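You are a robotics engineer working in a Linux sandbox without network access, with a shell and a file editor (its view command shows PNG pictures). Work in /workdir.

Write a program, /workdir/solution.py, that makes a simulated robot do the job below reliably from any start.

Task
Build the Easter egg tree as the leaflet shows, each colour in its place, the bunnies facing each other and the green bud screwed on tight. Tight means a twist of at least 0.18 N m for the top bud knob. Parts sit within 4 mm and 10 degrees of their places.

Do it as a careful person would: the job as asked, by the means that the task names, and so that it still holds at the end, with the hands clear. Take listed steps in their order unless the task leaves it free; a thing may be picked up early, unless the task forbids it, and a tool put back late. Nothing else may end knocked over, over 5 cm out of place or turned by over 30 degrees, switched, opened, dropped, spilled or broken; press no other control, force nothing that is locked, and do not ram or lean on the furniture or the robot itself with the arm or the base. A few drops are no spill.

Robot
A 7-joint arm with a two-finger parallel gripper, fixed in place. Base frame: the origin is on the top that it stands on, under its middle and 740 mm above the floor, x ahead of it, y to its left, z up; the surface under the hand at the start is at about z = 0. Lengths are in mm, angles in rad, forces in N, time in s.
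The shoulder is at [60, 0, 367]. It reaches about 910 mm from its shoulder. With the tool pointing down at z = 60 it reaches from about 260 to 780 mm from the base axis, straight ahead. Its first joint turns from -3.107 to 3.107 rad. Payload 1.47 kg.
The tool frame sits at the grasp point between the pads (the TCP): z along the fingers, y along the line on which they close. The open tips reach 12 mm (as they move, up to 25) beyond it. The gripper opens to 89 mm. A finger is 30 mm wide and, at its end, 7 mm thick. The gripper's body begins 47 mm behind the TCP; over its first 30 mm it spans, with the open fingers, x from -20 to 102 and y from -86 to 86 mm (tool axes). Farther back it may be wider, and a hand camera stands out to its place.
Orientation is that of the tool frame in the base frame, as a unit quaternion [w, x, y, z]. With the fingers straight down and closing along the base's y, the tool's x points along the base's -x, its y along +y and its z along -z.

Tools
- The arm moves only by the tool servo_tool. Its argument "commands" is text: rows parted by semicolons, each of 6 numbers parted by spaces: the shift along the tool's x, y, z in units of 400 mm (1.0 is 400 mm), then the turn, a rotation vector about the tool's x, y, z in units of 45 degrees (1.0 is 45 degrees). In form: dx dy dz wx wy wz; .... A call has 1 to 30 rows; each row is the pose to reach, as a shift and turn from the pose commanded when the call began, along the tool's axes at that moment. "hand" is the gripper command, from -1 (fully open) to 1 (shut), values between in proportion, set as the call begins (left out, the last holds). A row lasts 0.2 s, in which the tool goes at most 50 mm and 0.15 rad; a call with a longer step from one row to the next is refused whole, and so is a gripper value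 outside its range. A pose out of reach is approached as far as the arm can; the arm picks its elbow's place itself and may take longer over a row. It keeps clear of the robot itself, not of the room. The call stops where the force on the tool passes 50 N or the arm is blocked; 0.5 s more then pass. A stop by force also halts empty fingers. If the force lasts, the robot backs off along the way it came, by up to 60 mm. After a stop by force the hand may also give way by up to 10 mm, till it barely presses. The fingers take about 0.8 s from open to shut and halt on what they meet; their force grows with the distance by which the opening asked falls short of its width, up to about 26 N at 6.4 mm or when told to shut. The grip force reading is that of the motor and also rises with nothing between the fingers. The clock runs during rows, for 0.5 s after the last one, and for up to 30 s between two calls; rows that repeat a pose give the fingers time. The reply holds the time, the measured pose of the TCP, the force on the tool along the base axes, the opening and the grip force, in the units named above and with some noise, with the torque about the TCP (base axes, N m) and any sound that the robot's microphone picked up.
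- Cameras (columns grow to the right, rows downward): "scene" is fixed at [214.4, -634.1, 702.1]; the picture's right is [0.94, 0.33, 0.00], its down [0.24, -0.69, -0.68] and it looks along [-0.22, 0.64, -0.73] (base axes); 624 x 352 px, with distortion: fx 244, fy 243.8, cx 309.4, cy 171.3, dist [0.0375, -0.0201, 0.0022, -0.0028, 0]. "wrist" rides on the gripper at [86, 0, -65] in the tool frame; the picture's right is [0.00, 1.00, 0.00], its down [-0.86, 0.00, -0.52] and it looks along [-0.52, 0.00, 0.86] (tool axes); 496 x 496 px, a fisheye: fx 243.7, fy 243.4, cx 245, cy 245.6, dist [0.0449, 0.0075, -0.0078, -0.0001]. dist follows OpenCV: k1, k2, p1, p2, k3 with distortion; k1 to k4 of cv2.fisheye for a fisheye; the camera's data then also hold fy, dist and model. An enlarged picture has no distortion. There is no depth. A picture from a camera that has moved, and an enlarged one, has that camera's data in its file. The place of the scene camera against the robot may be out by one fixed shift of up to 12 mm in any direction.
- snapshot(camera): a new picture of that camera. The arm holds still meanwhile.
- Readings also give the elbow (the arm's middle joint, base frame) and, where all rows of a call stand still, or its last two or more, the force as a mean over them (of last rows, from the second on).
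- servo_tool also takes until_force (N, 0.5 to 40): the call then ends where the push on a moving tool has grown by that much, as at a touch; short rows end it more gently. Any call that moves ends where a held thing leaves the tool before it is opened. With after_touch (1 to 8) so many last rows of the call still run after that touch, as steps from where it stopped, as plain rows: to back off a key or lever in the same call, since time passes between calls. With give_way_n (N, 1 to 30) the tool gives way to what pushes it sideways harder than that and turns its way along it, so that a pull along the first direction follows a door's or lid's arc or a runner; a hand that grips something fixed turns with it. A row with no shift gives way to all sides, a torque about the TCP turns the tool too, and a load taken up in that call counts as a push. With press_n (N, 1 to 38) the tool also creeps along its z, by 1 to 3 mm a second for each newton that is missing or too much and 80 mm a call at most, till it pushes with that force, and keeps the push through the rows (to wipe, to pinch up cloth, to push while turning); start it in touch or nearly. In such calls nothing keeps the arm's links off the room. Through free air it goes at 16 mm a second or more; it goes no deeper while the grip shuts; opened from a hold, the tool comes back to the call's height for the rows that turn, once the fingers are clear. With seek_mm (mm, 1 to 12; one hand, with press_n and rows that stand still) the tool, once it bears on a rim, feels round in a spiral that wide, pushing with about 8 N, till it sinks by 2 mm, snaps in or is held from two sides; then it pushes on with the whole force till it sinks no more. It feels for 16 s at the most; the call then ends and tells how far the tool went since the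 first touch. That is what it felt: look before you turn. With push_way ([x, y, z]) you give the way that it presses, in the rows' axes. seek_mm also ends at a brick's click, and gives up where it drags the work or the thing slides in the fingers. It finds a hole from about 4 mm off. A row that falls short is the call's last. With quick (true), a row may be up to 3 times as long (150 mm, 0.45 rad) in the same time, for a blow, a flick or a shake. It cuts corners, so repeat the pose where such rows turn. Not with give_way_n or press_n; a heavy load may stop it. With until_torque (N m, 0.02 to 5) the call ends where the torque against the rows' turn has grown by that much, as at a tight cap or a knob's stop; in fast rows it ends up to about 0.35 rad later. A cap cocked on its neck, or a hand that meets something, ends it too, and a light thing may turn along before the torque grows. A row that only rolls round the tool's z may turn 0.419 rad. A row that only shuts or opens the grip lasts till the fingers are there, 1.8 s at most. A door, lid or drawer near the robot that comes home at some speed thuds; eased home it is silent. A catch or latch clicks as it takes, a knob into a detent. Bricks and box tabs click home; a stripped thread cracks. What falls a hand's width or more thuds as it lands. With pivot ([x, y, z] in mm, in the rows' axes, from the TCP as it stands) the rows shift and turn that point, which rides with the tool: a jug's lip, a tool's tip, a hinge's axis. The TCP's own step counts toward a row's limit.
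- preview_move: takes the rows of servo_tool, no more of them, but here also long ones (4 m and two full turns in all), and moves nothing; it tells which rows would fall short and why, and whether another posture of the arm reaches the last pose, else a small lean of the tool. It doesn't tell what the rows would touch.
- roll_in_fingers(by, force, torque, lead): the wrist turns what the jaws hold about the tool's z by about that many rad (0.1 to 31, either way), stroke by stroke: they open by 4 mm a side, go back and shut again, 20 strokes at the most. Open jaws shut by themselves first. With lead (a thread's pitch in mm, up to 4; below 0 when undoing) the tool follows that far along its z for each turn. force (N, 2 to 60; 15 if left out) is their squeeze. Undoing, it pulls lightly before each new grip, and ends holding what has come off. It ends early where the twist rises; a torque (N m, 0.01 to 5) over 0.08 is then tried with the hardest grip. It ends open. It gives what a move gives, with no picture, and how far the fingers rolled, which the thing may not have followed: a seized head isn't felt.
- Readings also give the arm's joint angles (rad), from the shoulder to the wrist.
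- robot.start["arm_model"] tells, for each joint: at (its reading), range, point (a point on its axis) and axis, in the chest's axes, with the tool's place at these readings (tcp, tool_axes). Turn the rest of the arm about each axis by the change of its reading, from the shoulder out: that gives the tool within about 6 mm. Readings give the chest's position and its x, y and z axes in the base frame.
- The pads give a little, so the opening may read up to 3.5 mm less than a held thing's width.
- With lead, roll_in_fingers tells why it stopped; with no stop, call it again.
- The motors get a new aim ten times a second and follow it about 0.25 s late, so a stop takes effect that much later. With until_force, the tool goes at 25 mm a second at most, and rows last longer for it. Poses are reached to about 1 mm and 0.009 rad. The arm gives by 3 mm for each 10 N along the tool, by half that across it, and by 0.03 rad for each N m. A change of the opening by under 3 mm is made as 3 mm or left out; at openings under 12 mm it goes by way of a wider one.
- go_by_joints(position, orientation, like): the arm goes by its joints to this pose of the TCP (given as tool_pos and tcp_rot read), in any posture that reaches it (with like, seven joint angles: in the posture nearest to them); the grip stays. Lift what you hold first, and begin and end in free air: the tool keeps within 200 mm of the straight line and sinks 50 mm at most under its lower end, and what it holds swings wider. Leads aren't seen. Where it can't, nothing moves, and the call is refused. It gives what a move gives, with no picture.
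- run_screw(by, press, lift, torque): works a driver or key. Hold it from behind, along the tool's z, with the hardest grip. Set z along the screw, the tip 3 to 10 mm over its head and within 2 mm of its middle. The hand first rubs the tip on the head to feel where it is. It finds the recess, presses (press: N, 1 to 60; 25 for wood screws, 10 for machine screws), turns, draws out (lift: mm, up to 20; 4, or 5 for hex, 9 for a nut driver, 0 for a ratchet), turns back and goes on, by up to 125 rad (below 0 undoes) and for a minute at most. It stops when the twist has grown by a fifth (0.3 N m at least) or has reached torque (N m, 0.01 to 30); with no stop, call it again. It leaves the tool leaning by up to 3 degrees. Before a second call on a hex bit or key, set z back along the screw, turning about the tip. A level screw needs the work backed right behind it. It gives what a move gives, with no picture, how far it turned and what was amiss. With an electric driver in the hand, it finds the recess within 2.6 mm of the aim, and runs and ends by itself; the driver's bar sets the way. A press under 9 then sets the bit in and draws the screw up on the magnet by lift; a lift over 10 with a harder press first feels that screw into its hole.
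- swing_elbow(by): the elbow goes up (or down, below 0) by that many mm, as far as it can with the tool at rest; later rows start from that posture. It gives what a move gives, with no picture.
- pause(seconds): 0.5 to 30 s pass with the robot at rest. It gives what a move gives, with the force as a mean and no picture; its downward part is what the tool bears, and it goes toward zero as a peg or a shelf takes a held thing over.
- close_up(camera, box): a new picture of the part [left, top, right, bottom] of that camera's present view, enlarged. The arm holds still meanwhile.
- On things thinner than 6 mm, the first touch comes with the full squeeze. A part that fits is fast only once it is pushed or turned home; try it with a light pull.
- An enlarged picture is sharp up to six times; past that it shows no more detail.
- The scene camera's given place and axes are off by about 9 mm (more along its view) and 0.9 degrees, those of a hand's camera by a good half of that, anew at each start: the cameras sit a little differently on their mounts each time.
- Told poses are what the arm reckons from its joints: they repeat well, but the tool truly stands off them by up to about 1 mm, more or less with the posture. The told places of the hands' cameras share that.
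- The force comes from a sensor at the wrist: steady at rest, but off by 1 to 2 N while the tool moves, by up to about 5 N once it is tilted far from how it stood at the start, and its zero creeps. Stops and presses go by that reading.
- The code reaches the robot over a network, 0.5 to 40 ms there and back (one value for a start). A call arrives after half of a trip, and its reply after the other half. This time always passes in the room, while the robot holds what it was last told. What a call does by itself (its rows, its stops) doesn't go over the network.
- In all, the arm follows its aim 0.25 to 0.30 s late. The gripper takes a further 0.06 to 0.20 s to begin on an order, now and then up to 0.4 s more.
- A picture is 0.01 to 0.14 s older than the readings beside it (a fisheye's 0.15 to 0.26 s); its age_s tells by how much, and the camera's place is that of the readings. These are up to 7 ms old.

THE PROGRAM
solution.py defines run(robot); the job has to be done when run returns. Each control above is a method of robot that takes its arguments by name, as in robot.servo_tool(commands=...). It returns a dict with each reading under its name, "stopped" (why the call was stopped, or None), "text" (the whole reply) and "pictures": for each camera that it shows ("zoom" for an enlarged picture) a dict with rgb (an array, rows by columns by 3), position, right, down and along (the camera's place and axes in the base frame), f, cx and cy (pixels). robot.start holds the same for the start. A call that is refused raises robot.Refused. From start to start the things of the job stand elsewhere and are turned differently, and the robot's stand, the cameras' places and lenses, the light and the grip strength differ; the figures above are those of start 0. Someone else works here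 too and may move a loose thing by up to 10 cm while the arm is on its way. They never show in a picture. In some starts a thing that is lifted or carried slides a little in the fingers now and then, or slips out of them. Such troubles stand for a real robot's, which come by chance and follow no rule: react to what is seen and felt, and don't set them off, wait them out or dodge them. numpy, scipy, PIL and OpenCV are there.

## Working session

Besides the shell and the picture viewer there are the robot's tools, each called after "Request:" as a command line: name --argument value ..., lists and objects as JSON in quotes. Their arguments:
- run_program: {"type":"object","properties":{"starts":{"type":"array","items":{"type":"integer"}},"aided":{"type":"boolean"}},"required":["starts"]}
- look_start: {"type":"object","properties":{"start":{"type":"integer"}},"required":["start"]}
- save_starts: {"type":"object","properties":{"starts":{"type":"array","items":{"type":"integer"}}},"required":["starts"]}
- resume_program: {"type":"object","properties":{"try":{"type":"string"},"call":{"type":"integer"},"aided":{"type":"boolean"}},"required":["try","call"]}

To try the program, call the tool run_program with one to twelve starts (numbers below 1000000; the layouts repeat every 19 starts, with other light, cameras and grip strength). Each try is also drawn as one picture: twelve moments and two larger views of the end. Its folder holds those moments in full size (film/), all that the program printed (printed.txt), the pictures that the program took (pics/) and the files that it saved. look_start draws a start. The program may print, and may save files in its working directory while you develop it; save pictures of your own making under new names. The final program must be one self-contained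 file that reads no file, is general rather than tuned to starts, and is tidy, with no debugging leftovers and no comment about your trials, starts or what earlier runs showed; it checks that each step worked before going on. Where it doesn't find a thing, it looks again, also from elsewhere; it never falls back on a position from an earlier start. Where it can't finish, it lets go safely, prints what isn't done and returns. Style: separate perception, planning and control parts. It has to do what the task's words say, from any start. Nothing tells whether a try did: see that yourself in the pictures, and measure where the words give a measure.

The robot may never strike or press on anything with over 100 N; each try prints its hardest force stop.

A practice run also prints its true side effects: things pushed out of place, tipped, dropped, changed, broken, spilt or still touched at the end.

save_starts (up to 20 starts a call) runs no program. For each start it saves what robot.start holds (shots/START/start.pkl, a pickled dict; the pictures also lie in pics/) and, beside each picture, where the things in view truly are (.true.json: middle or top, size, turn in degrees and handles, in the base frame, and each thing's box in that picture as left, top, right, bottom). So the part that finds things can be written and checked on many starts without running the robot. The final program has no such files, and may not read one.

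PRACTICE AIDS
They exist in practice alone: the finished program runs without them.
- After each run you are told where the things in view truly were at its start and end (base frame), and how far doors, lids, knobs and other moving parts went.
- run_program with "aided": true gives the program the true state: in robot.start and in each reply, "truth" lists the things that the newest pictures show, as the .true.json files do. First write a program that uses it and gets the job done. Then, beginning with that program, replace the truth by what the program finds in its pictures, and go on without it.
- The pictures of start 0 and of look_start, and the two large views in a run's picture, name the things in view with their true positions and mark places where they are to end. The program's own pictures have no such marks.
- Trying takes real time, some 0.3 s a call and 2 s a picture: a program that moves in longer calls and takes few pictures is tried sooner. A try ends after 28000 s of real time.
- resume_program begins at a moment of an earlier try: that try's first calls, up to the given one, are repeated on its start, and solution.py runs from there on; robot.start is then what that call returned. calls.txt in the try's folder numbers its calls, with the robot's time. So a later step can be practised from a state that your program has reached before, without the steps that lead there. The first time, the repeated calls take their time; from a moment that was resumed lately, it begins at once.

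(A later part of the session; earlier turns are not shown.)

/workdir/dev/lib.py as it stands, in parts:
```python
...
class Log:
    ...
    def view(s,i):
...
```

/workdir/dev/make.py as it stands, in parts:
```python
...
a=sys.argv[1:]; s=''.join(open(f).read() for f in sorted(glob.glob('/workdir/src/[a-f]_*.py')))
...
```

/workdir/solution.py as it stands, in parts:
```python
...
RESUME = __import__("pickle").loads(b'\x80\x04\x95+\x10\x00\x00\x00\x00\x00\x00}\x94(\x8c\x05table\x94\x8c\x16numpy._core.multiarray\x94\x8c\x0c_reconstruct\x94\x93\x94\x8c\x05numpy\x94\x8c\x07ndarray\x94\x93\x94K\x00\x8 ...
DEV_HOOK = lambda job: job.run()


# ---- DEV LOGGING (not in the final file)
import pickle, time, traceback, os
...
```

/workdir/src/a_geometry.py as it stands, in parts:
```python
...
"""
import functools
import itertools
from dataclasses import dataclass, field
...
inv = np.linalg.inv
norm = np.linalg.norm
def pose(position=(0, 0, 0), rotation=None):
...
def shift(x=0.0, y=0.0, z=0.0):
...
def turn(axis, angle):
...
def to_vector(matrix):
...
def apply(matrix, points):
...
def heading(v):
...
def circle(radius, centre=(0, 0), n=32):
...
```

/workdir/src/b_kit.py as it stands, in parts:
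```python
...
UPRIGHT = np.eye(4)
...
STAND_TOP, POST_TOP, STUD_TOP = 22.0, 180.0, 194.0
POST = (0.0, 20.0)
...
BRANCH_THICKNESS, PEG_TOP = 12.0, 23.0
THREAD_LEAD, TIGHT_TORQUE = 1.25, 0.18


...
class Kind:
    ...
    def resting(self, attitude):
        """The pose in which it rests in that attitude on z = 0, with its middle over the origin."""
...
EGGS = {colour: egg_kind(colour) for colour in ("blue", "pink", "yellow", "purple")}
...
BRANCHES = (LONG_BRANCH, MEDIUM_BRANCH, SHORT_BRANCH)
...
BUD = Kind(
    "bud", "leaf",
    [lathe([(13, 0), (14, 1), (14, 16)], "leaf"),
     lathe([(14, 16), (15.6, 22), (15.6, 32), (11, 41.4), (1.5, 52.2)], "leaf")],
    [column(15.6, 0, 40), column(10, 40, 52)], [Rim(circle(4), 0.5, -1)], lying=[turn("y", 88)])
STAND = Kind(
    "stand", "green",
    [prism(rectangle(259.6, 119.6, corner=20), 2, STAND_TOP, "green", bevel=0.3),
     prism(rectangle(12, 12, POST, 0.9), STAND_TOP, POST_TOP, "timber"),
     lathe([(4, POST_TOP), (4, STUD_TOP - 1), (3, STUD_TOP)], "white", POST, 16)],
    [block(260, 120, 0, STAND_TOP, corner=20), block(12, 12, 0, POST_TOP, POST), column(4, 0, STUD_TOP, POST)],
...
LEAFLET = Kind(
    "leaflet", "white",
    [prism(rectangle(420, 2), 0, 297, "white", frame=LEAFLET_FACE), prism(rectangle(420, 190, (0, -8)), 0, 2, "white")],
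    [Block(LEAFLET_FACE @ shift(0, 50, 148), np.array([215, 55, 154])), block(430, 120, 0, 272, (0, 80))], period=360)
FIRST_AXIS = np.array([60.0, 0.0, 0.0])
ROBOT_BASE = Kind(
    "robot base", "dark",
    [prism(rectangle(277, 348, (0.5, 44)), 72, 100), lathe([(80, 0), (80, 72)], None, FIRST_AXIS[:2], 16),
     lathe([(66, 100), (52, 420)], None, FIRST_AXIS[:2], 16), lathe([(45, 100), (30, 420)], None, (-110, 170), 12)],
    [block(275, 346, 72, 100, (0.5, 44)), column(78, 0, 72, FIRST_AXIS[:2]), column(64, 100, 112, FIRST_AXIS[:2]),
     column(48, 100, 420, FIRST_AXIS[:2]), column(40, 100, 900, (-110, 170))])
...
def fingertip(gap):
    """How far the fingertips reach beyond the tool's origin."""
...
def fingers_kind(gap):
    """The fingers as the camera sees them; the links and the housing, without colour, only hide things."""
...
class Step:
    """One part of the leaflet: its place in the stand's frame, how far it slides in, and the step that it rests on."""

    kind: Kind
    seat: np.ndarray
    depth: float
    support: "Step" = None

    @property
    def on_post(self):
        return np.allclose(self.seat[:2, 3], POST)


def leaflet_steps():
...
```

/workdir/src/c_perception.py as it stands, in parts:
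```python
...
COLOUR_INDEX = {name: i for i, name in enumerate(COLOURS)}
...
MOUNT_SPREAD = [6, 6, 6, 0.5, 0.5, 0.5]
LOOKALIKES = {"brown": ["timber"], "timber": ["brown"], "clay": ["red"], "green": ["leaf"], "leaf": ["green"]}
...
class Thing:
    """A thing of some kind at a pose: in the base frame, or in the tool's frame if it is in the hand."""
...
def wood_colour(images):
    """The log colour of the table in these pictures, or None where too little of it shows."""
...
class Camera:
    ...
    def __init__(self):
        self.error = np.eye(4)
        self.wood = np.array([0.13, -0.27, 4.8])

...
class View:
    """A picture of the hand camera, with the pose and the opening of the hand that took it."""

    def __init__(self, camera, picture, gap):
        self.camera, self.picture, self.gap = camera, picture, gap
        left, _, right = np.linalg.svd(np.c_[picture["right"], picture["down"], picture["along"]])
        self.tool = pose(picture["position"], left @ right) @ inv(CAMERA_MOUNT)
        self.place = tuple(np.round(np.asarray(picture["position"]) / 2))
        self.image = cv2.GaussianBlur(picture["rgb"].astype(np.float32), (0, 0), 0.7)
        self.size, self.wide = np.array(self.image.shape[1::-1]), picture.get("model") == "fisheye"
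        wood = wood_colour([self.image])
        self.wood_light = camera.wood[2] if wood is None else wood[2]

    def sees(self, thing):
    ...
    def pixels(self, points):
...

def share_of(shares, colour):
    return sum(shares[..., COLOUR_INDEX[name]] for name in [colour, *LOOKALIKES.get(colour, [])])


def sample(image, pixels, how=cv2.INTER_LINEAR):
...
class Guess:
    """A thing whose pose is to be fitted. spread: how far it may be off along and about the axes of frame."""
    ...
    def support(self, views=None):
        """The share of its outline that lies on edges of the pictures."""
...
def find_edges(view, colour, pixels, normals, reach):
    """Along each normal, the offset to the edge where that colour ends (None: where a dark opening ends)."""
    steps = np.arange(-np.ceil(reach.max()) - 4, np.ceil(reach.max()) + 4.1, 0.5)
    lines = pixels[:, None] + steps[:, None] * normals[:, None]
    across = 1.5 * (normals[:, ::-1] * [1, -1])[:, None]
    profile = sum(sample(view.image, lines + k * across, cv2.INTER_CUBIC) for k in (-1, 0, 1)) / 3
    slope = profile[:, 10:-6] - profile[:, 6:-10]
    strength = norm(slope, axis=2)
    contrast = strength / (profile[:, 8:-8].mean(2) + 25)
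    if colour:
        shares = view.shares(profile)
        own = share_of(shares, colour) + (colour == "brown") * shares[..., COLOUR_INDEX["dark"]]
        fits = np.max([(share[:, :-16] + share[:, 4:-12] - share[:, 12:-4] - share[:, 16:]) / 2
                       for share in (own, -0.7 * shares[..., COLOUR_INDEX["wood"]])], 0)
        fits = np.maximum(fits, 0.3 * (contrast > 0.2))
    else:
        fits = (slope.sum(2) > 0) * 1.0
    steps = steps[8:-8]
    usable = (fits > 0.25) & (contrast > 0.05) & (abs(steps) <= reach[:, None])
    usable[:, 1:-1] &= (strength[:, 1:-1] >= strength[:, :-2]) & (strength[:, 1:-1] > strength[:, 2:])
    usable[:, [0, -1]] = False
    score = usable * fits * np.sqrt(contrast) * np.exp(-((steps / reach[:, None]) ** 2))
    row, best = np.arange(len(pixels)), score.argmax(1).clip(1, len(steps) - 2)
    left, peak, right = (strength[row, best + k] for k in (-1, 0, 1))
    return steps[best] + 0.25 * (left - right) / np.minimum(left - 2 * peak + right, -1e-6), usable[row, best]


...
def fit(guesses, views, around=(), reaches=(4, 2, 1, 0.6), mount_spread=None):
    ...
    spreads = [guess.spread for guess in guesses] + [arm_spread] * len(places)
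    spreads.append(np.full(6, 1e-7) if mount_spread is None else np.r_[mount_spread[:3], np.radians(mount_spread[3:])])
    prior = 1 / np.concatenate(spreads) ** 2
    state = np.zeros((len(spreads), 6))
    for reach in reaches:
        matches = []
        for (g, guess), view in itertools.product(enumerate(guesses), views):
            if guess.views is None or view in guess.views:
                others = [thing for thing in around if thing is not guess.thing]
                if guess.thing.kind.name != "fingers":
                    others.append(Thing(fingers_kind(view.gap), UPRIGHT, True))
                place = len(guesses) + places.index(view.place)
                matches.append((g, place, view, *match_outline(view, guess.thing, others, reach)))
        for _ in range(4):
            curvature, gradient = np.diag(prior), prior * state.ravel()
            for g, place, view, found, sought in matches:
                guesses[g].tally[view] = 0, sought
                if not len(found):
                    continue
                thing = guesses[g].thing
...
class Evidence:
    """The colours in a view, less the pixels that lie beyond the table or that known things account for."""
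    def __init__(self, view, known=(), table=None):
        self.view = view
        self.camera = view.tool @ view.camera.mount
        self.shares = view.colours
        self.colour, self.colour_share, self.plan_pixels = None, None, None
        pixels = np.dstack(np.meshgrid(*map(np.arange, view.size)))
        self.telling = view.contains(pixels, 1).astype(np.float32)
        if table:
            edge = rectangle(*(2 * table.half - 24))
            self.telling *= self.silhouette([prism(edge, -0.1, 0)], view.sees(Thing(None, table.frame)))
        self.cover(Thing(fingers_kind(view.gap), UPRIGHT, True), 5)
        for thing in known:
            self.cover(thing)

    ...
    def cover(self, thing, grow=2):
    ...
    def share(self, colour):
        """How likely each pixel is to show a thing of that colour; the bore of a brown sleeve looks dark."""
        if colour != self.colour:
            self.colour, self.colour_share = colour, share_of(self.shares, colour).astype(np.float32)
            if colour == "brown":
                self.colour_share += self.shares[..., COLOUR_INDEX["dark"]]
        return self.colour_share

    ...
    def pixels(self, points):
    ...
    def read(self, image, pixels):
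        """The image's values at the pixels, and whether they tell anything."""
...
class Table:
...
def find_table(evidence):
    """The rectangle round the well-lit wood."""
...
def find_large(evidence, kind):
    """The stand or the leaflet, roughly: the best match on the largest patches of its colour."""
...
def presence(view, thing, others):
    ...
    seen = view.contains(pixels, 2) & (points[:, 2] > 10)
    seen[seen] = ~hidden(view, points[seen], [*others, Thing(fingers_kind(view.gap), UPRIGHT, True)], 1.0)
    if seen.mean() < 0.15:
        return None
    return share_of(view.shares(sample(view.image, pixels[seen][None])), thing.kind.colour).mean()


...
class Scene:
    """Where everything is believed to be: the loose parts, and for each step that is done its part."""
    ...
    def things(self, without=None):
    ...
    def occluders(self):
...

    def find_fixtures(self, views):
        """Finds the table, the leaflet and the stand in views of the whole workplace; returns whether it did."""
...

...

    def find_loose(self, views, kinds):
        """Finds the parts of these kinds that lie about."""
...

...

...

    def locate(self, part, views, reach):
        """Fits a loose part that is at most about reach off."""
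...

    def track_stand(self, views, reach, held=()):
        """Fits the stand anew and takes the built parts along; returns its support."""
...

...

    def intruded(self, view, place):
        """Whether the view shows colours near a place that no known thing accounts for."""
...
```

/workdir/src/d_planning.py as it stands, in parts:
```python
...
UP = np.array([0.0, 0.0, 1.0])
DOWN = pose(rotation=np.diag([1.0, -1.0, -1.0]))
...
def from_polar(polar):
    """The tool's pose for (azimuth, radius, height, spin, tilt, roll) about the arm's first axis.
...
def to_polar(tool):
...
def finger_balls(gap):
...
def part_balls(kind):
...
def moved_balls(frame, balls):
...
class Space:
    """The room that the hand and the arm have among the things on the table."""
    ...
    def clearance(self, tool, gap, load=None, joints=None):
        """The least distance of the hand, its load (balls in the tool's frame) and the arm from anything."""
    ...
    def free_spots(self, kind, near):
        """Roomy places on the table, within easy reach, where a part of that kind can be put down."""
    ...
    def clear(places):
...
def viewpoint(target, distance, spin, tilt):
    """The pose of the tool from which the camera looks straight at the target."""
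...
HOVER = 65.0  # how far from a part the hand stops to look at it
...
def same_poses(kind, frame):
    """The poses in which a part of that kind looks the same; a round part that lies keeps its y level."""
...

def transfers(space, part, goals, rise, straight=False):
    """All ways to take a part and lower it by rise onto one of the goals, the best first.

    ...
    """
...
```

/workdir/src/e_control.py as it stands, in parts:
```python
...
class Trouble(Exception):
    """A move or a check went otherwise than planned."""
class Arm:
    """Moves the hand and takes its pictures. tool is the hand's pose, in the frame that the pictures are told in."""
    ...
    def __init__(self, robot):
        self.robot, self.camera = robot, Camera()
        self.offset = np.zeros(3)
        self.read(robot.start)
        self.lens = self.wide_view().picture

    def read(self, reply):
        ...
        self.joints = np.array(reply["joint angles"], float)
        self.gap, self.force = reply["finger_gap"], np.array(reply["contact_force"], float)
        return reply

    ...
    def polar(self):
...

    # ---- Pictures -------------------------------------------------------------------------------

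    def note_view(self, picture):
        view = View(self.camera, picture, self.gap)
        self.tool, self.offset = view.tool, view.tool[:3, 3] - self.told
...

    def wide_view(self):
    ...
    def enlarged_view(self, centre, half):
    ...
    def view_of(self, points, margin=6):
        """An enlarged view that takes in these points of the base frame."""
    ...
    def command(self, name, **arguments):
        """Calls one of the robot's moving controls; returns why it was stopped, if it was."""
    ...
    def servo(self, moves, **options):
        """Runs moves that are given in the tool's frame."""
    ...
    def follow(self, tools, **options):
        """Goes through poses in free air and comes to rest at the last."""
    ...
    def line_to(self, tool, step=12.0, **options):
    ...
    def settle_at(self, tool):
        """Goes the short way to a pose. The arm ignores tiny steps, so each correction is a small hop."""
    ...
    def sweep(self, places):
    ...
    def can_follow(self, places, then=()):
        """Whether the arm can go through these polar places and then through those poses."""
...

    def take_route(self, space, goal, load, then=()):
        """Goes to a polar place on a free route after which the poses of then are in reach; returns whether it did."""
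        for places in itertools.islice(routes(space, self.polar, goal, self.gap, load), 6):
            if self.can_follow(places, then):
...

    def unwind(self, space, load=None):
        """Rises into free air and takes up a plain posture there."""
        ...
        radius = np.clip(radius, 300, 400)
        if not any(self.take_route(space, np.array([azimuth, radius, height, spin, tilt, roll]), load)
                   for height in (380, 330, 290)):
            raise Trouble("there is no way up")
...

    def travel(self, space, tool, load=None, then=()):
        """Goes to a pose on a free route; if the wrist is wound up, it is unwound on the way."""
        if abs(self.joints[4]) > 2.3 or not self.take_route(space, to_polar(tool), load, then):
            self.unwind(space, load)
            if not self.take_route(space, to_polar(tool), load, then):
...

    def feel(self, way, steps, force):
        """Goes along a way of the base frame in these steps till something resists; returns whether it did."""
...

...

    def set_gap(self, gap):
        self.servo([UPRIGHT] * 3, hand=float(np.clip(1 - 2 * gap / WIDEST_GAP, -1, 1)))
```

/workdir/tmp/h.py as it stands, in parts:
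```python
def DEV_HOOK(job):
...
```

```bash
cd /workdir
python3 - <<'E'
p='src/c_perception.py'; s=open(p).read()
def rep(a,b,n=1):
    global s
    assert s.count(a)>=1,a
    s=s.replace(a,b)
rep('''    """A picture of the hand camera, with the pose and the opening of the hand that took it."""

    def __init__(self, camera, picture, gap):
        self.camera, self.picture, self.gap = camera, picture, gap
''','''    """A picture of the hand camera, with the pose of the hand that took it, its fingers and what they held."""

    def __init__(self, camera, picture, gap, held=None):
        self.camera, self.picture, self.gap = camera, picture, gap
        self.hand = [Thing(fingers_kind(gap), UPRIGHT, True)] + ([held] if held else [])
''')
rep('''                others = [thing for thing in around if thing is not guess.thing]
                if guess.thing.kind.name != "fingers":
                    others.append(Thing(fingers_kind(view.gap), UPRIGHT, True))
''','''                others = [thing for thing in (*around, *view.hand) if thing is not guess.thing]
''')
rep('''        self.cover(Thing(fingers_kind(view.gap), UPRIGHT, True), 5)
''','''        for thing in view.hand:
            self.cover(thing, 5)
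''')
rep("[*others, Thing(fingers_kind(view.gap), UPRIGHT, True)]","[*others, *view.hand]")
old=s[s.index("    def find_fixtures(self, views):"):s.index("    def find_loose(self")]
rep(old,'''    def move_stand(self, frame):
        """Gives the stand a new pose and takes the built parts along."""
        for thing in self.built.values():
            thing.pose = frame @ inv(self.stand.pose) @ thing.pose
        self.stand = Thing(STAND, frame)

    def find_fixtures(self, views):
        """Finds the table, the leaflet and the stand in views of the whole workplace; returns whether it did."""
        camera, wide = views[0].camera, [view for view in views if view.wide]
        self.table = self.table if camera.calibrated else find_table([Evidence(view, [self.base]) for view in wide])
        evidence = [Evidence(view, [self.base], self.table) for view in wide]
        self.leaflet = find_large(evidence, LEAFLET) or self.leaflet
        if camera.calibrated and self.track_stand(views, 4) > 0.65:
            return True
        stand = find_large(evidence, STAND)
        if not (self.table and stand and self.leaflet):
            return False
        options, first_error = [], camera.error
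        for angle in (0, 180):
            guess, camera.error = Guess(Thing(STAND, stand.pose @ turn("z", angle)), [8, 8, 1, 0.1, 0.1, 3]), first_error
            fit([guess], views, [self.base], (12, 8, 5, 3, 2), None if camera.calibrated else MOUNT_SPREAD)
            options.append((guess.support(), guess.thing.pose, camera.error))
        support, frame, camera.error = max(options, key=lambda option: option[0])
        if support > 0.45:
            self.move_stand(frame)
        return support > 0.45

    def calibrate(self, stand_views, finger_views):
        """Finds the error of the camera's mount from how it sees the stand and the fingers."""
        guesses = [Guess(view.hand[0], [0.3, 0.1, 0.3, 0.2, 0.2, 0.2], views=[view]) for view in finger_views]
        guesses.append(Guess(self.stand, [8, 8, 1, 0.1, 0.1, 3], views=stand_views))
        fit(guesses, stand_views + finger_views, self.occluders(), (8, 5, 3, 2, 1, 0.6), MOUNT_SPREAD)
        return min(guesses[-1].support([view]) for view in stand_views) > 0.5

''')
old=s[s.index("    def track_stand(self, views"):s.index("    def intruded(self")]
rep(old,'''    def track_stand(self, views, reach):
        """Fits the stand anew; returns its support."""
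        guess = Guess(Thing(STAND, self.stand.pose), [reach, reach, 0.5, 0.08, 0.08, reach / 2], self.stand.pose @ shift(*POST, 80))
        fit([guess], views, [self.base, *self.things(self.stand)], [r for r in (5, 3) if r <= 1.5 * reach] + [1.5, 0.7])
        if guess.support() > 0.4:
            self.move_stand(guess.thing.pose)
        return guess.support()

    def track_branch(self, step, views):
        """Fits a built branch, which has some play on the post; returns its support."""
        branch = self.built[step]
        guess = Guess(branch, [0.4, 0.4, 0.5, 0.7, 2.5, 2.5], branch.pose @ shift(0, 0, BRANCH_THICKNESS / 2))
        fit([guess], views, self.occluders(), (6, 3, 1.5, 0.7))
        for other, egg in self.built.items():
            if other.support is step:
                egg.pose = self.seat(other)
        return guess.support()

    @staticmethod
    def track_held(held, views, play):
        """Fits the part in the hand within play; it counts as having slid only if that fits clearly better."""
        tool, first, options = views[-1].tool, held.pose, []
        level = pose((0, 0, fingertip(views[-1].gap) - 10), tool[:3, :3].T) @ turn("z", heading(tool[:3, 1]) - 90)
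        for spread, reaches, handicap in ((play * np.array([1, 0.7, 1, 2, 2, 1.5]), (1.2, 0.7), 0),
                                          ([1, 0.3, 4, 1, 5, 0.6], (6, 3, 1.5, 0.7), 0.1)):
            held.pose = first
            guess = Guess(held, spread, level)
            fit([guess], views, [], reaches)
            options.append((guess.support() - handicap, held.pose))
        support, held.pose = max(options, key=lambda option: option[0])
        return support

    def sits(self, step, views):
        """Whether the views show a built part at its place; None if they show too little of that place."""
        seat, others = self.seat(step), [self.base, *self.things(self.built[step])]
        part = Thing(step.kind, seat)
        shares = [share for view in views if (share := presence(view, part, others)) is not None]
        if not shares or np.median(shares) < 0.35:
            return False if shares else None
        guess = Guess(part, [1.5, 1.5, 2, 2.5, 2.5, 2.5 if part.kind.period else 0.01])
        fit([guess], views, others, (5, 3, 1.5, 0.8))
        if guess.support() < 0.4:
            return None
        return norm(part.centre - apply(seat, part.kind.centre)) < PLACE_TOLERANCE + 4 * (part.kind in EGGS.values()) \\
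            and np.degrees(norm(to_vector(inv(seat) @ part.pose)[3:])) < ANGLE_TOLERANCE

    def review(self, views):
        """Strikes off the built parts that the views do not show at their places; returns their steps."""
        for step in self.built:
            if step.kind in BRANCHES:
                self.track_branch(step, views)
        gone = [step for step in self.built if self.sits(step, views) is False]
        self.built = {step: part for step, part in self.built.items() if step not in gone and step.support not in gone}
        return gone

''')
rep("PLACE_TOLERANCE + 4 * (part.kind in EGGS.values()) \\\n            and np.degrees(norm(to_vector(inv(seat) @ part.pose)[3:])) < ANGLE_TOLERANCE","PLACE_TOLERANCE and np.degrees(norm(to_vector(inv(seat) @ part.pose)[3:])) < ANGLE_TOLERANCE")
rep("        return norm(part.centre - apply(seat, part.kind.centre)) < PLACE_TOLERANCE and np.degrees(norm(to_vector(inv(seat) @ part.pose)[3:])) < ANGLE_TOLERANCE",
"        turned = np.degrees(norm(to_vector(inv(seat) @ part.pose)[3:]))\n        return bool(norm(part.centre - apply(seat, part.kind.centre)) < PLACE_TOLERANCE and turned < ANGLE_TOLERANCE)")
rep('''        self.error = np.eye(4)
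        self.wood''','''        self.error, self.calibrated = np.eye(4), False
        self.wood''')
rep('''    return share_of(view.shares(sample(view.image, pixels[seen][None])), thing.kind.colour).mean()''',
'''    return share_of(view.shares(sample(view.image, pixels[seen][None])), thing.kind.colour, True).mean()''')
rep('''def share_of(shares, colour):
    return sum(shares[..., COLOUR_INDEX[name]] for name in [colour, *LOOKALIKES.get(colour, [])])
''','''def share_of(shares, colour, shaded=False):
    """The share of a colour and of those that pass for it; in the shade, brown and leaf green look just dark."""
    names = [colour, *LOOKALIKES.get(colour, [])] + ["dark"] * (shaded and colour in ("brown", "leaf"))
    return sum(shares[..., COLOUR_INDEX[name]] for name in names)
''')
rep('''        own = share_of(shares, colour) + (colour == "brown") * shares[..., COLOUR_INDEX["dark"]]
''','')
rep("for share in (own, -0.7","for share in (share_of(shares, colour, True), -0.7")
rep('''            self.colour, self.colour_share = colour, share_of(self.shares, colour).astype(np.float32)
            if colour == "brown":
                self.colour_share += self.shares[..., COLOUR_INDEX["dark"]]
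''','''            self.colour, self.colour_share = colour, share_of(self.shares, colour, colour == "brown").astype(np.float32)
''')
open(p,'w').write(s)

p='src/b_kit.py'; s=open(p).read()
rep("THREAD_LEAD, TIGHT_TORQUE = 1.25, 0.18\n","THREAD_LEAD, THREAD_LENGTH = 1.25, 8.0\nPLACE_TOLERANCE, ANGLE_TOLERANCE, TIGHT_TORQUE = 4.0, 10.0, 0.18\n")
open(p,'w').write(s)

p='src/e_control.py'; s=open(p).read()
rep('''        self.offset = np.zeros(3)
''','''        self.offset, self.held = np.zeros(3), None
''')
rep('''        self.gap, self.force = reply["finger_gap"], np.array(reply["contact_force"], float)
''','''        self.gap, self.force, self.torque = reply["finger_gap"], np.array(reply["contact_force"]), np.array(reply["ft_torque"])
''')
rep('''    # ---- Pictures ---''','''    @property
    def load(self):
        return moved_balls(self.held.pose, part_balls(self.held.kind)) if self.held else None

    # ---- Pictures ---''')
rep("View(self.camera, picture, self.gap)","View(self.camera, picture, self.gap, self.held)")
rep("def take_route(self, space, goal, load, then=()):","def take_route(self, space, goal, then=()):")
rep("goal, self.gap, load), 6)","goal, self.gap, self.load), 6)")
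rep("def unwind(self, space, load=None):","def unwind(self, space):")
rep("spin, tilt, roll]), load)\n                   for height in (380, 330, 290)):","spin, tilt, roll])) for height in (380, 330, 290)):")
rep("def travel(self, space, tool, load=None, then=()):","def travel(self, space, tool, then=()):")
rep("to_polar(tool), load, then)","to_polar(tool), then)"); rep("self.unwind(space, load)","self.unwind(space)")
old=s[s.index("    def feel(self, way"):s.index("    def set_gap(")]
rep(old,'''    def feel(self, way, steps, force, **options):
        """Goes along a way of the base frame in these steps till something resists; returns whether it did."""
        along = self.tool[:3, :3].T @ way
        for first in range(0, len(steps), 28):
            distances = np.cumsum(steps[first:first + 28])
            if self.servo([pose(along * distance) for distance in distances], until_force=force, **options):
                return True
        return False

    def twist(self):
        """Grips hard, turns on a little about the tool's axis and opens again; returns the torque that held against it."""
        gap, readings = self.gap, []
        for _ in range(3):
            self.servo([UPRIGHT] * 2)
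            readings.append(self.torque @ self.tool[:3, 2])
        self.set_gap(0)
        for _ in range(8):
            self.servo([turn("z", 1.5)])
            readings.append(self.torque @ self.tool[:3, 2])
        self.set_gap(gap)
        return np.mean(readings[:3]) - np.mean(readings[-5:])

    @contextlib.contextmanager
    def way_back(self):
        """If what follows goes wrong, the hand comes straight back to where it is now."""
        tool, gap = self.tool, self.gap
        try:
            yield
        except Trouble:
            if not self.held:
                self.set_gap(max(gap, self.gap))
            self.line_to(tool, 5)
            raise

''')
open(p,'w').write(s)
p='src/a_geometry.py'; s=open(p).read(); rep("import functools\n","import contextlib\nimport functools\n"); open(p,'w').write(s)
E
cat > src/f_job.py <<'E'


# ======================================================================================
# The job
# ======================================================================================

SURVEY_RINGS = ((280, 400, 31), (420, 380, 31), (330, 330, 10), (360, 420, 50))  # radius, height and tilt
STAND_TOUR = ((0, 31, 45), (80, 58, 30), (90, 5, 15), (0, 0, 15), (-90, 5, 15), (-80, 58, 15))  # spin, tilt and gap
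PECKS = [*circle(0.9, n=6), *circle(1.8, n=10)]


def require(condition, complaint):
    if not condition:
        raise Trouble(complaint)


class Job:
    """Looks, takes each part, seats it and checks it, in the order of the leaflet."""

    SETBACKS_IN_A_ROW, SETBACKS_IN_ALL = 8, 30

    def __init__(self, robot):
        self.arm, self.scene, self.steps = Arm(robot), Scene(), leaflet_steps()
        self.setbacks, self.chance = 0, np.random.default_rng(0)
        self.bud_is_tight = False

    def space(self, without=None):
        return Space(self.scene.things(without), self.scene.table)

    def missing(self):
        return [step for step in self.steps if step not in self.scene.built]

    # ---- Looking round --------------------------------------------------------------------------

    def survey(self, radius, height, tilt):
        """Views of the whole workplace, from a ring high above it."""
        arm, views = self.arm, []
        if not self.scene.stand:
            azimuth, reach, _, *attitude = arm.polar
            arm.sweep([np.r_[azimuth, reach, 400, attitude], np.r_[azimuth, 300, 400, attitude]])
        for azimuth in np.linspace(-105, 105, 9) * (-1 if arm.polar[0] > 0 else 1):
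            place = np.array([azimuth, radius, height, 0, tilt, 0])
            if not self.scene.stand:
                arm.sweep([place])
            elif not arm.try_travel(self.space(), from_polar(place)):
                continue
            views += [arm.wide_view(), arm.enlarged_view((245, 150), 90), arm.enlarged_view((245, 270), 90)]
        require(views, "there is no place to look from")
        return views

    def tour(self, points):
        """Goes round the stand; at each stop, gives a wide view and one of these points of the stand's frame."""
        arm, frame = self.arm, self.scene.stand.pose
        for spin, tilt, gap in STAND_TOUR:
            if arm.try_travel(self.space(), viewpoint(apply(frame, (0, 0, 70)), 340, spin, tilt)):
                arm.set_gap(gap)
                yield [arm.wide_view(), arm.view_of(apply(frame, points))]

    def calibrate(self):
        arm, stand_views, finger_views = self.arm, [], []
        for views in self.tour(STAND.points):
            stand_views += views
            if arm.polar[4] > 20:
                tips = [(x, side * (arm.gap / 2 + 7), 8) for x in (-15, 15) for side in (-1, 1)]
                finger_views.append(arm.view_of(apply(arm.tool, tips)))
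        require(len(stand_views) >= 6 and self.scene.calibrate(stand_views, finger_views), "the camera could not be calibrated")
        arm.camera.calibrated = True

    def look_round(self):
        """Finds the stand, what is built on it and the parts that are still needed."""
        arm, scene, held = self.arm, self.scene, self.arm.held
        views = self.survey(*SURVEY_RINGS[0])
        if self.setbacks > 1 and scene.stand:
            views += self.survey(*SURVEY_RINGS[1 + self.setbacks % 3])
        wood = wood_colour([view.image for view in views if not view.wide])
        if wood is not None and not arm.camera.calibrated:
            arm.camera.wood = wood
        require(scene.find_fixtures(views), "the stand or the leaflet is not to be seen")
        if not arm.camera.calibrated:
            self.calibrate()
        scene.review(views)
        kinds = [step.kind for step in self.missing()]
        if held:
            kinds.remove(held.kind)
        scene.find_loose(views, kinds)

    def close_views(self, kind, frame):
        """Views of a part that is near the hand; of a branch, the middle is enlarged."""
        if kind in BRANCHES:
            return [self.arm.wide_view(), self.arm.view_of(apply(frame, kind.points.clip(-22, 22)))]
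        return [self.arm.view_of(apply(frame, kind.points))]

    # ---- Taking and carrying --------------------------------------------------------------------

    def choose(self, options):
        """The cheapest of the transfers that the arm can really reach, or None; after setbacks, others get a turn."""
        self.arm.unwind(self.space())
        for option in sorted(options, key=lambda option: option.cost + self.chance.uniform(0, 2 * self.setbacks))[:25]:
            ends = [to_polar(end @ option.grasp) for end in (option.start, option.goal)]
            if all(self.arm.can_follow([end + [0, 0, 100, 0, 0, 0], end]) for end in ends):
                return option
        return None

    def take(self, transfer):
        """Looks closely at the part, grips it and lifts it."""
        arm, scene, part, hold = self.arm, self.scene, transfer.part, transfer.hold
        name, part.pose = part.kind.name, transfer.start
        arm.set_gap(transfer.opening)
        grasp = part.pose @ transfer.grasp
        arm.travel(self.space(), pose(transfer.way_out * HOVER) @ grasp, then=[grasp])
        views = [arm.wide_view(), arm.view_of(apply(part.pose, part.kind.points))]
        require(scene.locate(part, views, 6).support() > 0.5, f"the {name} is not where it was")
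        require(not scene.intruded(views[0], part.centre), f"something new lies near the {name}")
        grasp = part.pose @ transfer.grasp
        require(self.space(part).clearance(grasp, arm.gap) > 0.5, f"there is no room round the {name}")
        with arm.way_back():
            arm.settle_at(pose(transfer.way_out * HOVER * 0.8) @ grasp)
            arm.line_to(grasp, 5, until_force=4)
            views += self.close_views(part.kind, part.pose)
            require(scene.locate(part, views, 1).support(views[-1:]) > 0.5, f"the {name} has moved")
            in_hand = inv(arm.tool) @ part.pose
            arm.set_gap(hold.width - 8)
            require(abs(arm.gap - hold.width + 1.5) < 3.5, f"the {name} is not between the fingers")
        scene.loose.remove(part)
        arm.held = Thing(part.kind, shift(0, -apply(in_hand, hold.point)[1], 0) @ in_hand, True)
        arm.grip_gap = arm.gap
        arm.line_to(pose(transfer.way_out * HOVER * 0.6) @ arm.tool, 5)
        self.check_grip(self.close_views(part.kind, arm.tool @ arm.held.pose), 0.25)

    def check_grip(self, views, play=0.02):
        """Makes sure that the part is still in the hand, and finds how it sits there."""
        arm, held = self.arm, self.arm.held
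        if arm.gap < arm.grip_gap - 6:
            arm.held = None
            raise Trouble(f"the {held.kind.name} has slipped out of the hand")
        require(self.scene.track_held(held, views, play) > 0.4, f"the {held.kind.name} has shifted in the hand")

    def carry(self, goal, rise):
        """Brings the held part to a place that is rise above goal."""
        tool = goal @ inv(self.arm.held.pose)
        self.arm.travel(self.space(), shift(0, 0, rise) @ tool, then=[tool])

    def let_go(self, rise):
        """Opens the hand a little and lifts it clear."""
        self.arm.set_gap(self.arm.gap + 10 * bool(self.arm.held))
        self.arm.held = None
        self.arm.line_to(shift(0, 0, rise) @ self.arm.tool, 8)

    def put_down(self, goal):
        """Sets the held part down on the table."""
        arm, held = self.arm, self.arm.held
        self.carry(goal, 40)
        self.check_grip(self.close_views(held.kind, arm.tool @ held.pose))
        with arm.way_back():
            arm.line_to(shift(0, 0, 6) @ goal @ inv(held.pose), 6, until_force=4)
            require(arm.feel(-UP, [1.0] * 14, 2.5), "the table was not felt")
        self.scene.loose.append(Thing(held.kind, goal))
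        self.let_go(50)

    def free_hand(self):
        """Puts down what is in the hand, on a roomy spot."""
        arm, held = self.arm, self.arm.held
        with contextlib.suppress(Trouble):
            self.check_grip(self.close_views(held.kind, arm.tool @ held.pose))
        if arm.held:
            goals = resting_places(self.space(), held, arm.tool[:3, 3], arm.gap)
            require(goals, f"there is no room for the {held.kind.name}")
            self.put_down(goals[self.setbacks % len(goals)])

    def set_aside(self, part, seat=None):
        """Stands a part upright on a roomy spot, turned to the arm as it is to be at seat; returns whether it could."""
        space = self.space(part)
        for spot in space.free_spots(part.kind, part.centre):
            transfer = self.choose(transfers(space, part, waiting_poses(part.kind, spot, seat), 40))
            if transfer:
                self.take(transfer)
                self.put_down(transfer.goal)
                return True
        return False

    # ---- Seating --------------------------------------------------------------------------------

    def line_up(self, step, symmetry):
        """Looks closely at the held part and its place, and brings the one just over the other."""
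        arm, scene, held, views = self.arm, self.scene, self.arm.held, []

        def over(height, aside=0):
            return scene.seat(step) @ shift(0, 0, step.depth + height) @ symmetry @ inv(held.pose) @ shift(0, aside, 0)

        # A branch hides the post from the camera, so the post is looked at from both sides.
        for station in ((15, 45), (15, -45)) if held.kind in BRANCHES else ((30, 0), (9, 0)):
            if not station[1] or self.space().clearance(over(*station), arm.gap, arm.load) > 5:
                arm.line_to(over(*station), 8)
                mouth = apply(scene.seat(step), [(x, y, step.depth + z) for x, y in circle(18, n=6) for z in (-25, 0)])
                part = apply(arm.tool @ held.pose, held.kind.points.clip(-22, [22, 22, 80]))
                views += [arm.wide_view(), arm.view_of(np.r_[mouth, part])]
                self.check_grip(views[-2:])
                require(scene.track_stand(views, 2) > 0.4, "the stand is not where it was")
                require(not step.support or scene.track_branch(step.support, views) > 0.4, "the branch is not where it was")
                require(min(self.space().clearance(over(height), arm.gap) for height in np.arange(-step.depth, 10, 10)) > 0,
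                        f"the {held.kind.name} sits too badly in the hand")
        arm.line_to(over(9), 8)
        arm.settle_at(over(3))

    def insert(self, step):
        """Lowers the held part home by feel; where it meets a rim, it tries again a little to each side."""
        arm, seat = self.arm, self.scene.seat(step)
        up, aligned, pecks = seat[:3, 2], arm.tool, iter(PECKS)
        # A branch rocks on the post, so an egg is home only once its end is no higher than level.
        home = min(seat[2, 3], (self.scene.stand.pose @ step.seat)[2, 3]) + THREAD_LENGTH * (step.kind is BUD)
        last_rim = seat[2, 3] + step.depth if not step.on_post or step.kind is BUD else POST_TOP

        def level():
            return (arm.tool @ arm.held.pose)[2, 3]

        force = 3
        while force < 12:
            levels = [level()]
            while levels[-1] > home - 3:
                levels.append(levels[-1] - (4 if home + 9 < levels[-1] < last_rim - 6 else 1.2))
            arm.feel(-up, -np.diff(levels), force)
            if level() < home + 1.8:
                return
            if level() < last_rim - 3.5 or force < 5:
                force += 2
            else:
                peck = next(pecks, None)
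                require(peck is not None, f"the {step.kind.name} found no way in")
                lifted = pose(up * 2.5) @ arm.tool
                arm.follow([lifted, pose(up * (lifted[2, 3] - aligned[2, 3]) + [*peck, 0]) @ aligned])
        raise Trouble(f"the {step.kind.name} is stuck on its way home")

    def tighten(self):
        """Screws the bud down with the hand upright round it, and measures how tight it is."""
        arm = self.arm
        for _ in range(4):
            arm.held = None
            if arm.command("roll_in_fingers", by=20, force=15, torque=TIGHT_TORQUE, lead=THREAD_LEAD):
                break
        for _ in range(3):
            arm.command("roll_in_fingers", by=1.5, force=60, torque=2 * TIGHT_TORQUE)
            if arm.twist() > 1.1 * TIGHT_TORQUE:
                return True
        return False

    def seat(self, step, transfer):
        """Lines the held part up with its place, lowers it by feel, lets go of it and looks at it."""
        arm, scene = self.arm, self.scene
        symmetry = inv(scene.seat(step)) @ transfer.goal
        self.carry(transfer.goal, step.depth + 30)
        with arm.way_back():
            self.line_up(step, symmetry)
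            with arm.way_back():
                self.insert(step)
        scene.built[step] = Thing(step.kind, scene.seat(step))
        if step.kind is BUD:
            self.bud_is_tight = self.tighten()
        self.let_go(step.depth + 30 if step.on_post else 45)
        views = [arm.wide_view(), arm.view_of(apply(scene.seat(step), step.kind.points))]
        if step.support:
            scene.track_branch(step.support, views)
        require(scene.sits(step, views) is not False, f"the {step.kind.name} does not sit at its place")

    # ---- The whole ------------------------------------------------------------------------------

    def make_way(self, parts, seat):
        """Puts one of the parts where it is easier to take, or else moves one of their neighbours away."""
        neighbours = [(norm(other.centre - part.centre) - other.kind.radius - part.kind.radius, other)
                      for part in parts for other in self.scene.loose if other not in parts]
        neighbours = [other for distance, other in sorted(neighbours, key=lambda pair: pair[0]) if distance < 90]
        return any(self.set_aside(part, seat) for part in parts) or any(self.set_aside(other) for other in neighbours)

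    def build(self, step):
        name, seat = step.kind.name, self.scene.seat(step)
        for _ in range(4):
            parts = [part for part in self.scene.loose if part.kind is step.kind]
            require(parts, f"no {name} is to be seen")
            transfer = self.choose([option for part in parts for option in transfers(
                self.space(part), part, same_poses(step.kind, seat), step.depth + 30, step.kind is BUD)])
            if transfer:
                self.take(transfer)
                self.seat(step, transfer)
                return
            require(self.make_way(parts, seat), f"no {name} can be taken")
        raise Trouble(f"there is no way to bring the {name} to its place")

    def inspect(self):
        """Looks at the finished tree from all round."""
        corners = [(x, y, z) for x in (-130, 130) for y in (-70, 110) for z in (0, 200)]
        views = [view for views in self.tour(corners) for view in views]
        require(views and self.scene.track_stand(views, 3) > 0.4, "the tree is not where it was")
        gone = self.scene.review(views)
        require(not gone, "not at their places: " + ", ".join(step.kind.name for step in gone))

    def work(self):
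        self.look_round()
        if self.arm.held:
            self.free_hand()
        while self.missing():
            self.build(self.missing()[0])
            self.setbacks = 0
        self.inspect()

    def finish(self):
        """Leaves the hand empty and high above the table, and tells what is not done."""
        with contextlib.suppress(Trouble):
            if self.arm.held:
                self.free_hand()
            if self.scene.stand:
                self.arm.unwind(self.space())
        undone = [step.kind.name for step in self.missing()] + ["tightening the bud"] * (not self.bud_is_tight)
        print("Not done: " + ", ".join(undone) if undone else "The tree is built and the bud is tight.")

    def run(self):
        for _ in range(self.SETBACKS_IN_ALL):
            try:
                self.work()
                break
            except Trouble as trouble:
                print(f"Setback: {trouble}.")
                self.setbacks += 1
                if self.setbacks == self.SETBACKS_IN_A_ROW:
                    break
        self.finish()


def run(robot):
    Job(robot).run()
E
python3 - <<'E'
def rep(a,b):
    global s
    assert s.count(a)>=1,a
    s=s.replace(a,b)
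p='/workdir/src/e_control.py'; s=open(p).read()
old=s[s.index("    def travel(self, space"):s.index("    def feel(self")]
rep(old,'''    def try_travel(self, space, tool, then=()):
        """Goes to a pose on a free route, if need be unwinding the wrist on the way; returns whether it did."""
        if abs(self.joints[4]) < 2.3 and self.take_route(space, to_polar(tool), then):
            return True
        self.unwind(space)
        return self.take_route(space, to_polar(tool), then)

    def travel(self, space, tool, then=()):
        if not self.try_travel(space, tool, then):
            raise Trouble("there is no free route")

''')
rep("self.offset, self.held = np.zeros(3), None","self.offset, self.held, self.grip_gap = np.zeros(3), None, 0.0")
open(p,'w').write(s)
p='/workdir/src/d_planning.py'; s=open(p).read()
rep('''def transfers(space''','''def waiting_poses(kind, spot, seat=None):
    """Upright poses on a spot; with a seat, those that are turned to the arm about as the seat is."""
    if not kind.period:
        return same_poses(kind, pose(spot))
    if seat is None:
        return [pose(spot) @ turn("z", angle) for angle in range(0, 360, 20)]
    angle = heading(seat[:2, 0]) - heading(seat[:3, 3] - FIRST_AXIS) + heading(spot - FIRST_AXIS)
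    return [frame for play in (0, -25, 25) for frame in same_poses(kind, pose(spot) @ turn("z", angle + play))]


def resting_places(space, held, near, gap):
    """Poses on the table in which the held part can be put down as it is held, the best first."""
    kind, found = held.kind, []
    for spot, attitude in itertools.product(space.free_spots(kind, near), [UPRIGHT, *kind.lying]):
        rest = kind.resting(attitude)
        if attitude is not UPRIGHT and not kind.period:
            rest = rest @ turn("z", 90 - heading(inv(held.pose)[:2, 1]))
        for angle in range(0, 360, 30):
            goal = pose(spot) @ turn("z", angle) @ rest
            tool = goal @ inv(held.pose)
            effort = space.effort([tool, shift(0, 0, 50) @ tool], gap + 10) if tool[2, 2] < -0.15 else None
            if effort is not None and moved_balls(tool, finger_balls(round(gap)))[:, 2].min() > 2:
                found.append((effort + 20 * (attitude is not UPRIGHT), goal))
    return [goal for _, goal in sorted(found, key=lambda option: option[0])[:4]]


def transfers(space''')
open(p,'w').write(s)
E
cat > dev/suffix.py <<'E'


# ---- DEV LOGGING (not in the final file)
import pickle, time, traceback, os, sys
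np.set_printoptions(precision=1, suppress=True, linewidth=170)
LOG = dict(calls=[], pics=[], fits=[], notes=[], states={})
def _vec(T): v = to_vector(T); v[3:] = np.degrees(v[3:]); return v
def note(*a):
    LOG['notes'].append('[%d] ' % len(LOG['calls']) + ' '.join(str(x) for x in a))
USUAL = ('clock', 'tool_pos', 'tcp_rot', 'contact_force', 'ft_torque', 'finger_gap', 'grip_force', 'joint', 'elbow', 'chest', 'mean force', 'stopped', 'fingers rolled', 'strokes')
class Recorder:
    def __init__(s, robot): s.r = robot; s.start = robot.start; s.Refused = robot.Refused
    def __getattr__(s, name):
        def call(**kw):
            t = time.time(); reply = getattr(s.r, name)(**kw)
            for k, p in reply.get('pictures', {}).items():
                p['index'] = len(LOG['pics']); LOG['pics'].append({**p, 'rgb': cv2.imencode('.png', p['rgb'])[1].tobytes(), 'call': len(LOG['calls']) + 1})
            LOG['calls'].append((name, kw, {k: v for k, v in reply.items() if k != 'pictures'}, time.time() - t))
            if name not in ('snapshot', 'close_up', 'preview_move'):
                odd = [l for l in reply['text'].split('\n') if not l.startswith(USUAL)]
                if odd: note('ODD', odd)
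            return reply
        return call
_fit = fit
def _th(t): return (t.kind.name, t.pose.copy(), t.in_hand)
def fit(guesses, views, around=(), reaches=(4, 2, 1, 0.6), mount_spread=None):
    e0 = views[0].camera.error if views else None
    _fit(guesses, views, around, reaches, mount_spread)
    who = sys._getframe(1).f_code.co_name
    LOG['fits'].append(dict(who=who, call=len(LOG['calls']), views=[(v.picture['index'], v.gap) for v in views], around=[_th(t) for t in [*around, *(views[-1].hand[1:] if views else [])] if all(t is not g.thing for g in guesses)],
        reaches=reaches, e0=e0, error=views[0].camera.error, wood=views[0].camera.wood,
        guesses=[dict(thing=_th(g.thing), first=g.first, frame=g.frame, spread=g.spread, support=g.support(), views=g.views and [v.picture['index'] for v in g.views]) for g in guesses]))
    g = guesses[-1]
    if sys._getframe(2).f_code.co_name not in ('find_loose', 'confirm') and who != 'find_loose':
        d = _vec(inv(g.frame) @ g.thing.pose @ inv(g.first) @ g.frame); wide = who == 'track_held' and len(reaches) > 2
        note(' #%d' % (len(LOG['fits']) - 1), who, g.thing.kind.name, d, 's%.2f' % g.support(), '!' * bool(not wide and who not in ('find_fixtures', 'calibrate') and (g.support() < 0.7 or norm(d[:3]) > (4.5 if who == 'locate' else 2.5))))
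_presence = presence
def presence(view, thing, others):
    r = _presence(view, thing, others)
    if r is not None: note(' #p%d presence' % view.picture['index'], thing.kind.name, '%.2f' % r, '')
    return r
def _wrap(cls, name, after=None):
    f = getattr(cls, name)
    def g(self, *a, **k):
        try: r = f(self, *a, **k)
        except Trouble as e:
            if not getattr(e, 'noted', 0): e.noted = 1; note('TROUBLE in', name, e)
            raise
        if after: after(self, r, *a, **k)
        return r
    setattr(cls, name, g)
def _state(job):
    s = job.scene
    return dict(table=(s.table.frame, s.table.half), leaflet=s.leaflet.pose, stand=s.stand.pose, loose=[_th(t) for t in s.loose], built={job.steps.index(k): t.pose for k, t in s.built.items()},
                error=job.arm.camera.error, wood=job.arm.camera.wood, offset=job.arm.offset, held=job.arm.held and _th(job.arm.held), grip_gap=job.arm.grip_gap, tight=job.bud_is_tight)
def _keep(job, *a, **k): LOG['states'][len(LOG['calls'])] = _state(job)
KINDS = {k.name: k for k in [s.kind for s in leaflet_steps()] + [STAND, LEAFLET, ROBOT_BASE]}
def restore(job, st):
    s = job.scene; s.table = Table(*st['table']); s.leaflet = Thing(LEAFLET, st['leaflet']); s.stand = Thing(STAND, st['stand'])
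    s.loose = [Thing(KINDS[n], p) for n, p, _ in st['loose']]; s.built = {job.steps[i]: Thing(job.steps[i].kind, p) for i, p in st['built'].items()}
    job.arm.camera.error, job.arm.camera.wood, job.arm.camera.calibrated = st['error'], st['wood'], True; job.bud_is_tight = st.get('tight', False)
    if st.get('held'): job.arm.held, job.arm.grip_gap = Thing(KINDS[st['held'][0]], st['held'][1], True), st['grip_gap']
def _chosen(job, t, *a, **k):
    if t: note('plan', t.part.kind.name, '' if t.part.upright else 'LYING', 'c%.1f' % t.cost, 'hold', t.hold.point, np.round(to_polar(t.start @ t.grasp)[:5]).astype(int), np.round(to_polar(t.goal @ t.grasp)[:5]).astype(int), '!' * bool(t.cost > 12))
    else: note('plan none of', len(a[0]))
_wrap(Job, 'choose', _chosen)
_wrap(Job, 'look_round', lambda j, r: (note('LOOKED mount', _vec(j.arm.camera.error), 'found', len(j.scene.loose), 'of', len(j.missing()), [t.kind.name for t in j.scene.loose if not t.upright]), _keep(j)))
_wrap(Job, 'build', lambda j, r, s: (note('BUILT', s.kind.name, ''), _keep(j)))
_wrap(Job, 'take', lambda j, r, t: note('taken gap', j.arm.gap, ''))
_wrap(Job, 'work')
_wrap(Job, 'inspect')
_wrap(Job, 'put_down', lambda j, r, g: (note('PUT DOWN', j.scene.loose[-1].kind.name), _keep(j)))
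_wrap(Arm, 'feel', lambda a, r, way, steps, force, **k: note('feel', force, r, a.tool[:3, 3], a.force, '!' * (force > 5)))
_wrap(Arm, 'twist', lambda a, r: note('twist %.3f' % r, 'grip', max(c[2].get('grip_force', 0) for c in LOG['calls'][-5:])))
_wrap(Job, 'insert', lambda j, r, s: note('home', (inv(j.scene.seat(s)) @ j.arm.tool @ j.arm.held.pose)[:3, 3], ''))
_wrap(Arm, 'command', lambda a, r, name, **k: name != 'servo_tool' and note(name, r, a.told, LOG['calls'][-1][2].get('fingers rolled', ''), '' if name == 'go_by_joints' else '.'))
_track_held = Scene.track_held
def _track(held, views, play):
    first = held.pose; r = _track_held(held, views, play); d = _vec(held.pose @ inv(first)); m = norm(apply(held.pose, held.kind.centre) - apply(first, held.kind.centre))
    if m > 1.2 or norm(d[3:]) > 2: note('SLID', held.kind.name, '%.1f mm %.1f deg s%.2f' % (m, norm(d[3:]), r))
    return r
Scene.track_held = staticmethod(_track)
if RESUME:
    _look = Job.look_round
    def _first(j): restore(j, RESUME); _keep(j); Job.look_round = _look
    Job.look_round = _first
def run(robot):
    t0 = time.time(); job = None
    try:
        job = Job(Recorder(robot)); DEV_HOOK(job)
    except Exception as e:
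        note('EXC', traceback.format_exc()[-700:] if not isinstance(e, Trouble) else e); print(LOG['notes'][-1])
    try: _keep(job)
    except Exception: pass
    print('%d calls %d pics %.0fs (robot %.0fs)' % (len(LOG['calls']), len(LOG['pics']), time.time() - t0, sum(c[3] for c in LOG['calls'])))
    pickle.dump(LOG, open('log.pkl', 'wb')); open('notes.txt', 'w').write('\n'.join(LOG['notes']) + '\n')
E
cat > dev/n <<'E'
#!/bin/bash
# short notes of runs: only flagged lines
for f in /workdir/runs/$1*/notes.txt; do echo "== $f" | sed 's#/workdir/runs/##;s#/notes.txt##'; grep -v ' $' $f | cut -c1-260; done
E
python3 dev/make.py; df -h /workdir | tail -1; du -sh runs; nproc; free -g | head -2
```

```text
/dev/vda        252G  2.1G   80G   3% /
653M	runs
2
               total        used        free      shared  buff/cache   available
Mem:               3           0           3           0           0           3
```

Request:
run_program --starts '[1]'

```text
start 1: the program ran to its end; ended at 31 s after 45 calls; force stops 0; side effects: none; picture: runs/029_start1/film.png
truly, at the start (base frame, mm): tree stand middle [277.0, -117.0, 97.0], turned -141.0 degrees; short trunk sleeve middle [602.0, 40.0, 11.0], turned -49.0 degrees; long branch middle [431.0, 29.0, 12.0], turned -55.0 degrees; painted egg middle [-106.0, -401.0, 21.0], turned -71.0 degrees; painted egg middle [156.0, -345.0, 21.0], turned 44.0 degrees; painted egg middle [52.0, -387.0, 21.0], turned 47.0 degrees; painted egg middle [431.0, -454.0, 21.0], turned 109.0 degrees; long trunk sleeve middle [267.0, 194.0, 25.0], turned -43.0 degrees; medium branch middle [529.0, 256.0, 12.0], turned -80.0 degrees; painted egg middle [129.0, -571.0, 21.0], turned 62.0 degrees; painted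 egg middle [119.0, -224.0, 21.0], turned 82.0 degrees; long trunk sleeve middle [421.0, -126.0, 25.0], turned 14.0 degrees; short branch middle [494.0, 80.0, 12.0], turned -51.0 degrees; painted egg middle [207.0, -516.0, 21.0], turned 30.0 degrees; wooden bunny middle [235.0, -370.0, 38.0], turned -158.0 degrees; potted wooden tulip middle [366.0, -218.0, 31.0], turned -151.0 degrees
truly, at the end (base frame, mm): tree stand middle [277.0, -117.0, 97.0], turned -141.0 degrees; short trunk sleeve middle [602.0, 40.0, 11.0], turned -49.0 degrees; long branch middle [431.0, 29.0, 12.0], turned -55.0 degrees; painted egg middle [-106.0, -401.0, 21.0], turned -71.0 degrees; painted egg middle [156.0, -345.0, 21.0], turned 44.0 degrees; painted egg middle [52.0, -387.0, 21.0], turned 47.0 degrees; painted egg middle [431.0, -454.0, 21.0], turned 109.0 degrees; long trunk sleeve middle [267.0, 194.0, 25.0], turned -43.0 degrees; medium branch middle [529.0, 256.0, 12.0], turned -80.0 degrees; painted egg middle [129.0, -571.0, 21.0], turned 62.0 degrees; painted egg middle [119.0, -224.0, 21.0], turned 82.0 degrees; long trunk sleeve middle [421.0, -126.0, 25.0], turned 14.0 degrees; short branch middle [494.0, 80.0, 12.0], turned -51.0 degrees; painted egg middle [207.0, -516.0, 21.0], turned 30.0 degrees; wooden bunny middle [235.0, -370.0, 38.0], turned -158.0 degrees; potted wooden tulip middle [366.0, -218.0, 31.0], turned -151.0 degrees
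Setback: a move fell short.
Setback: a move fell short.
Setback: a move fell short.
Setback: a move fell short.
Setback: a move fell short.
Setback: a move fell short.
Setback: a move fell short.
Setback: a move fell short.
Not done: tulip, tulip, white bunny, brown bunny, short sleeve, long branch, pink egg, pink egg, blue egg, blue egg, long sleeve, medium branch, yellow egg, yellow egg, long sleeve, short branch, bud, purple egg, purple egg, tightening the bud
45 calls 22 pics 15s (robot 15s)
```

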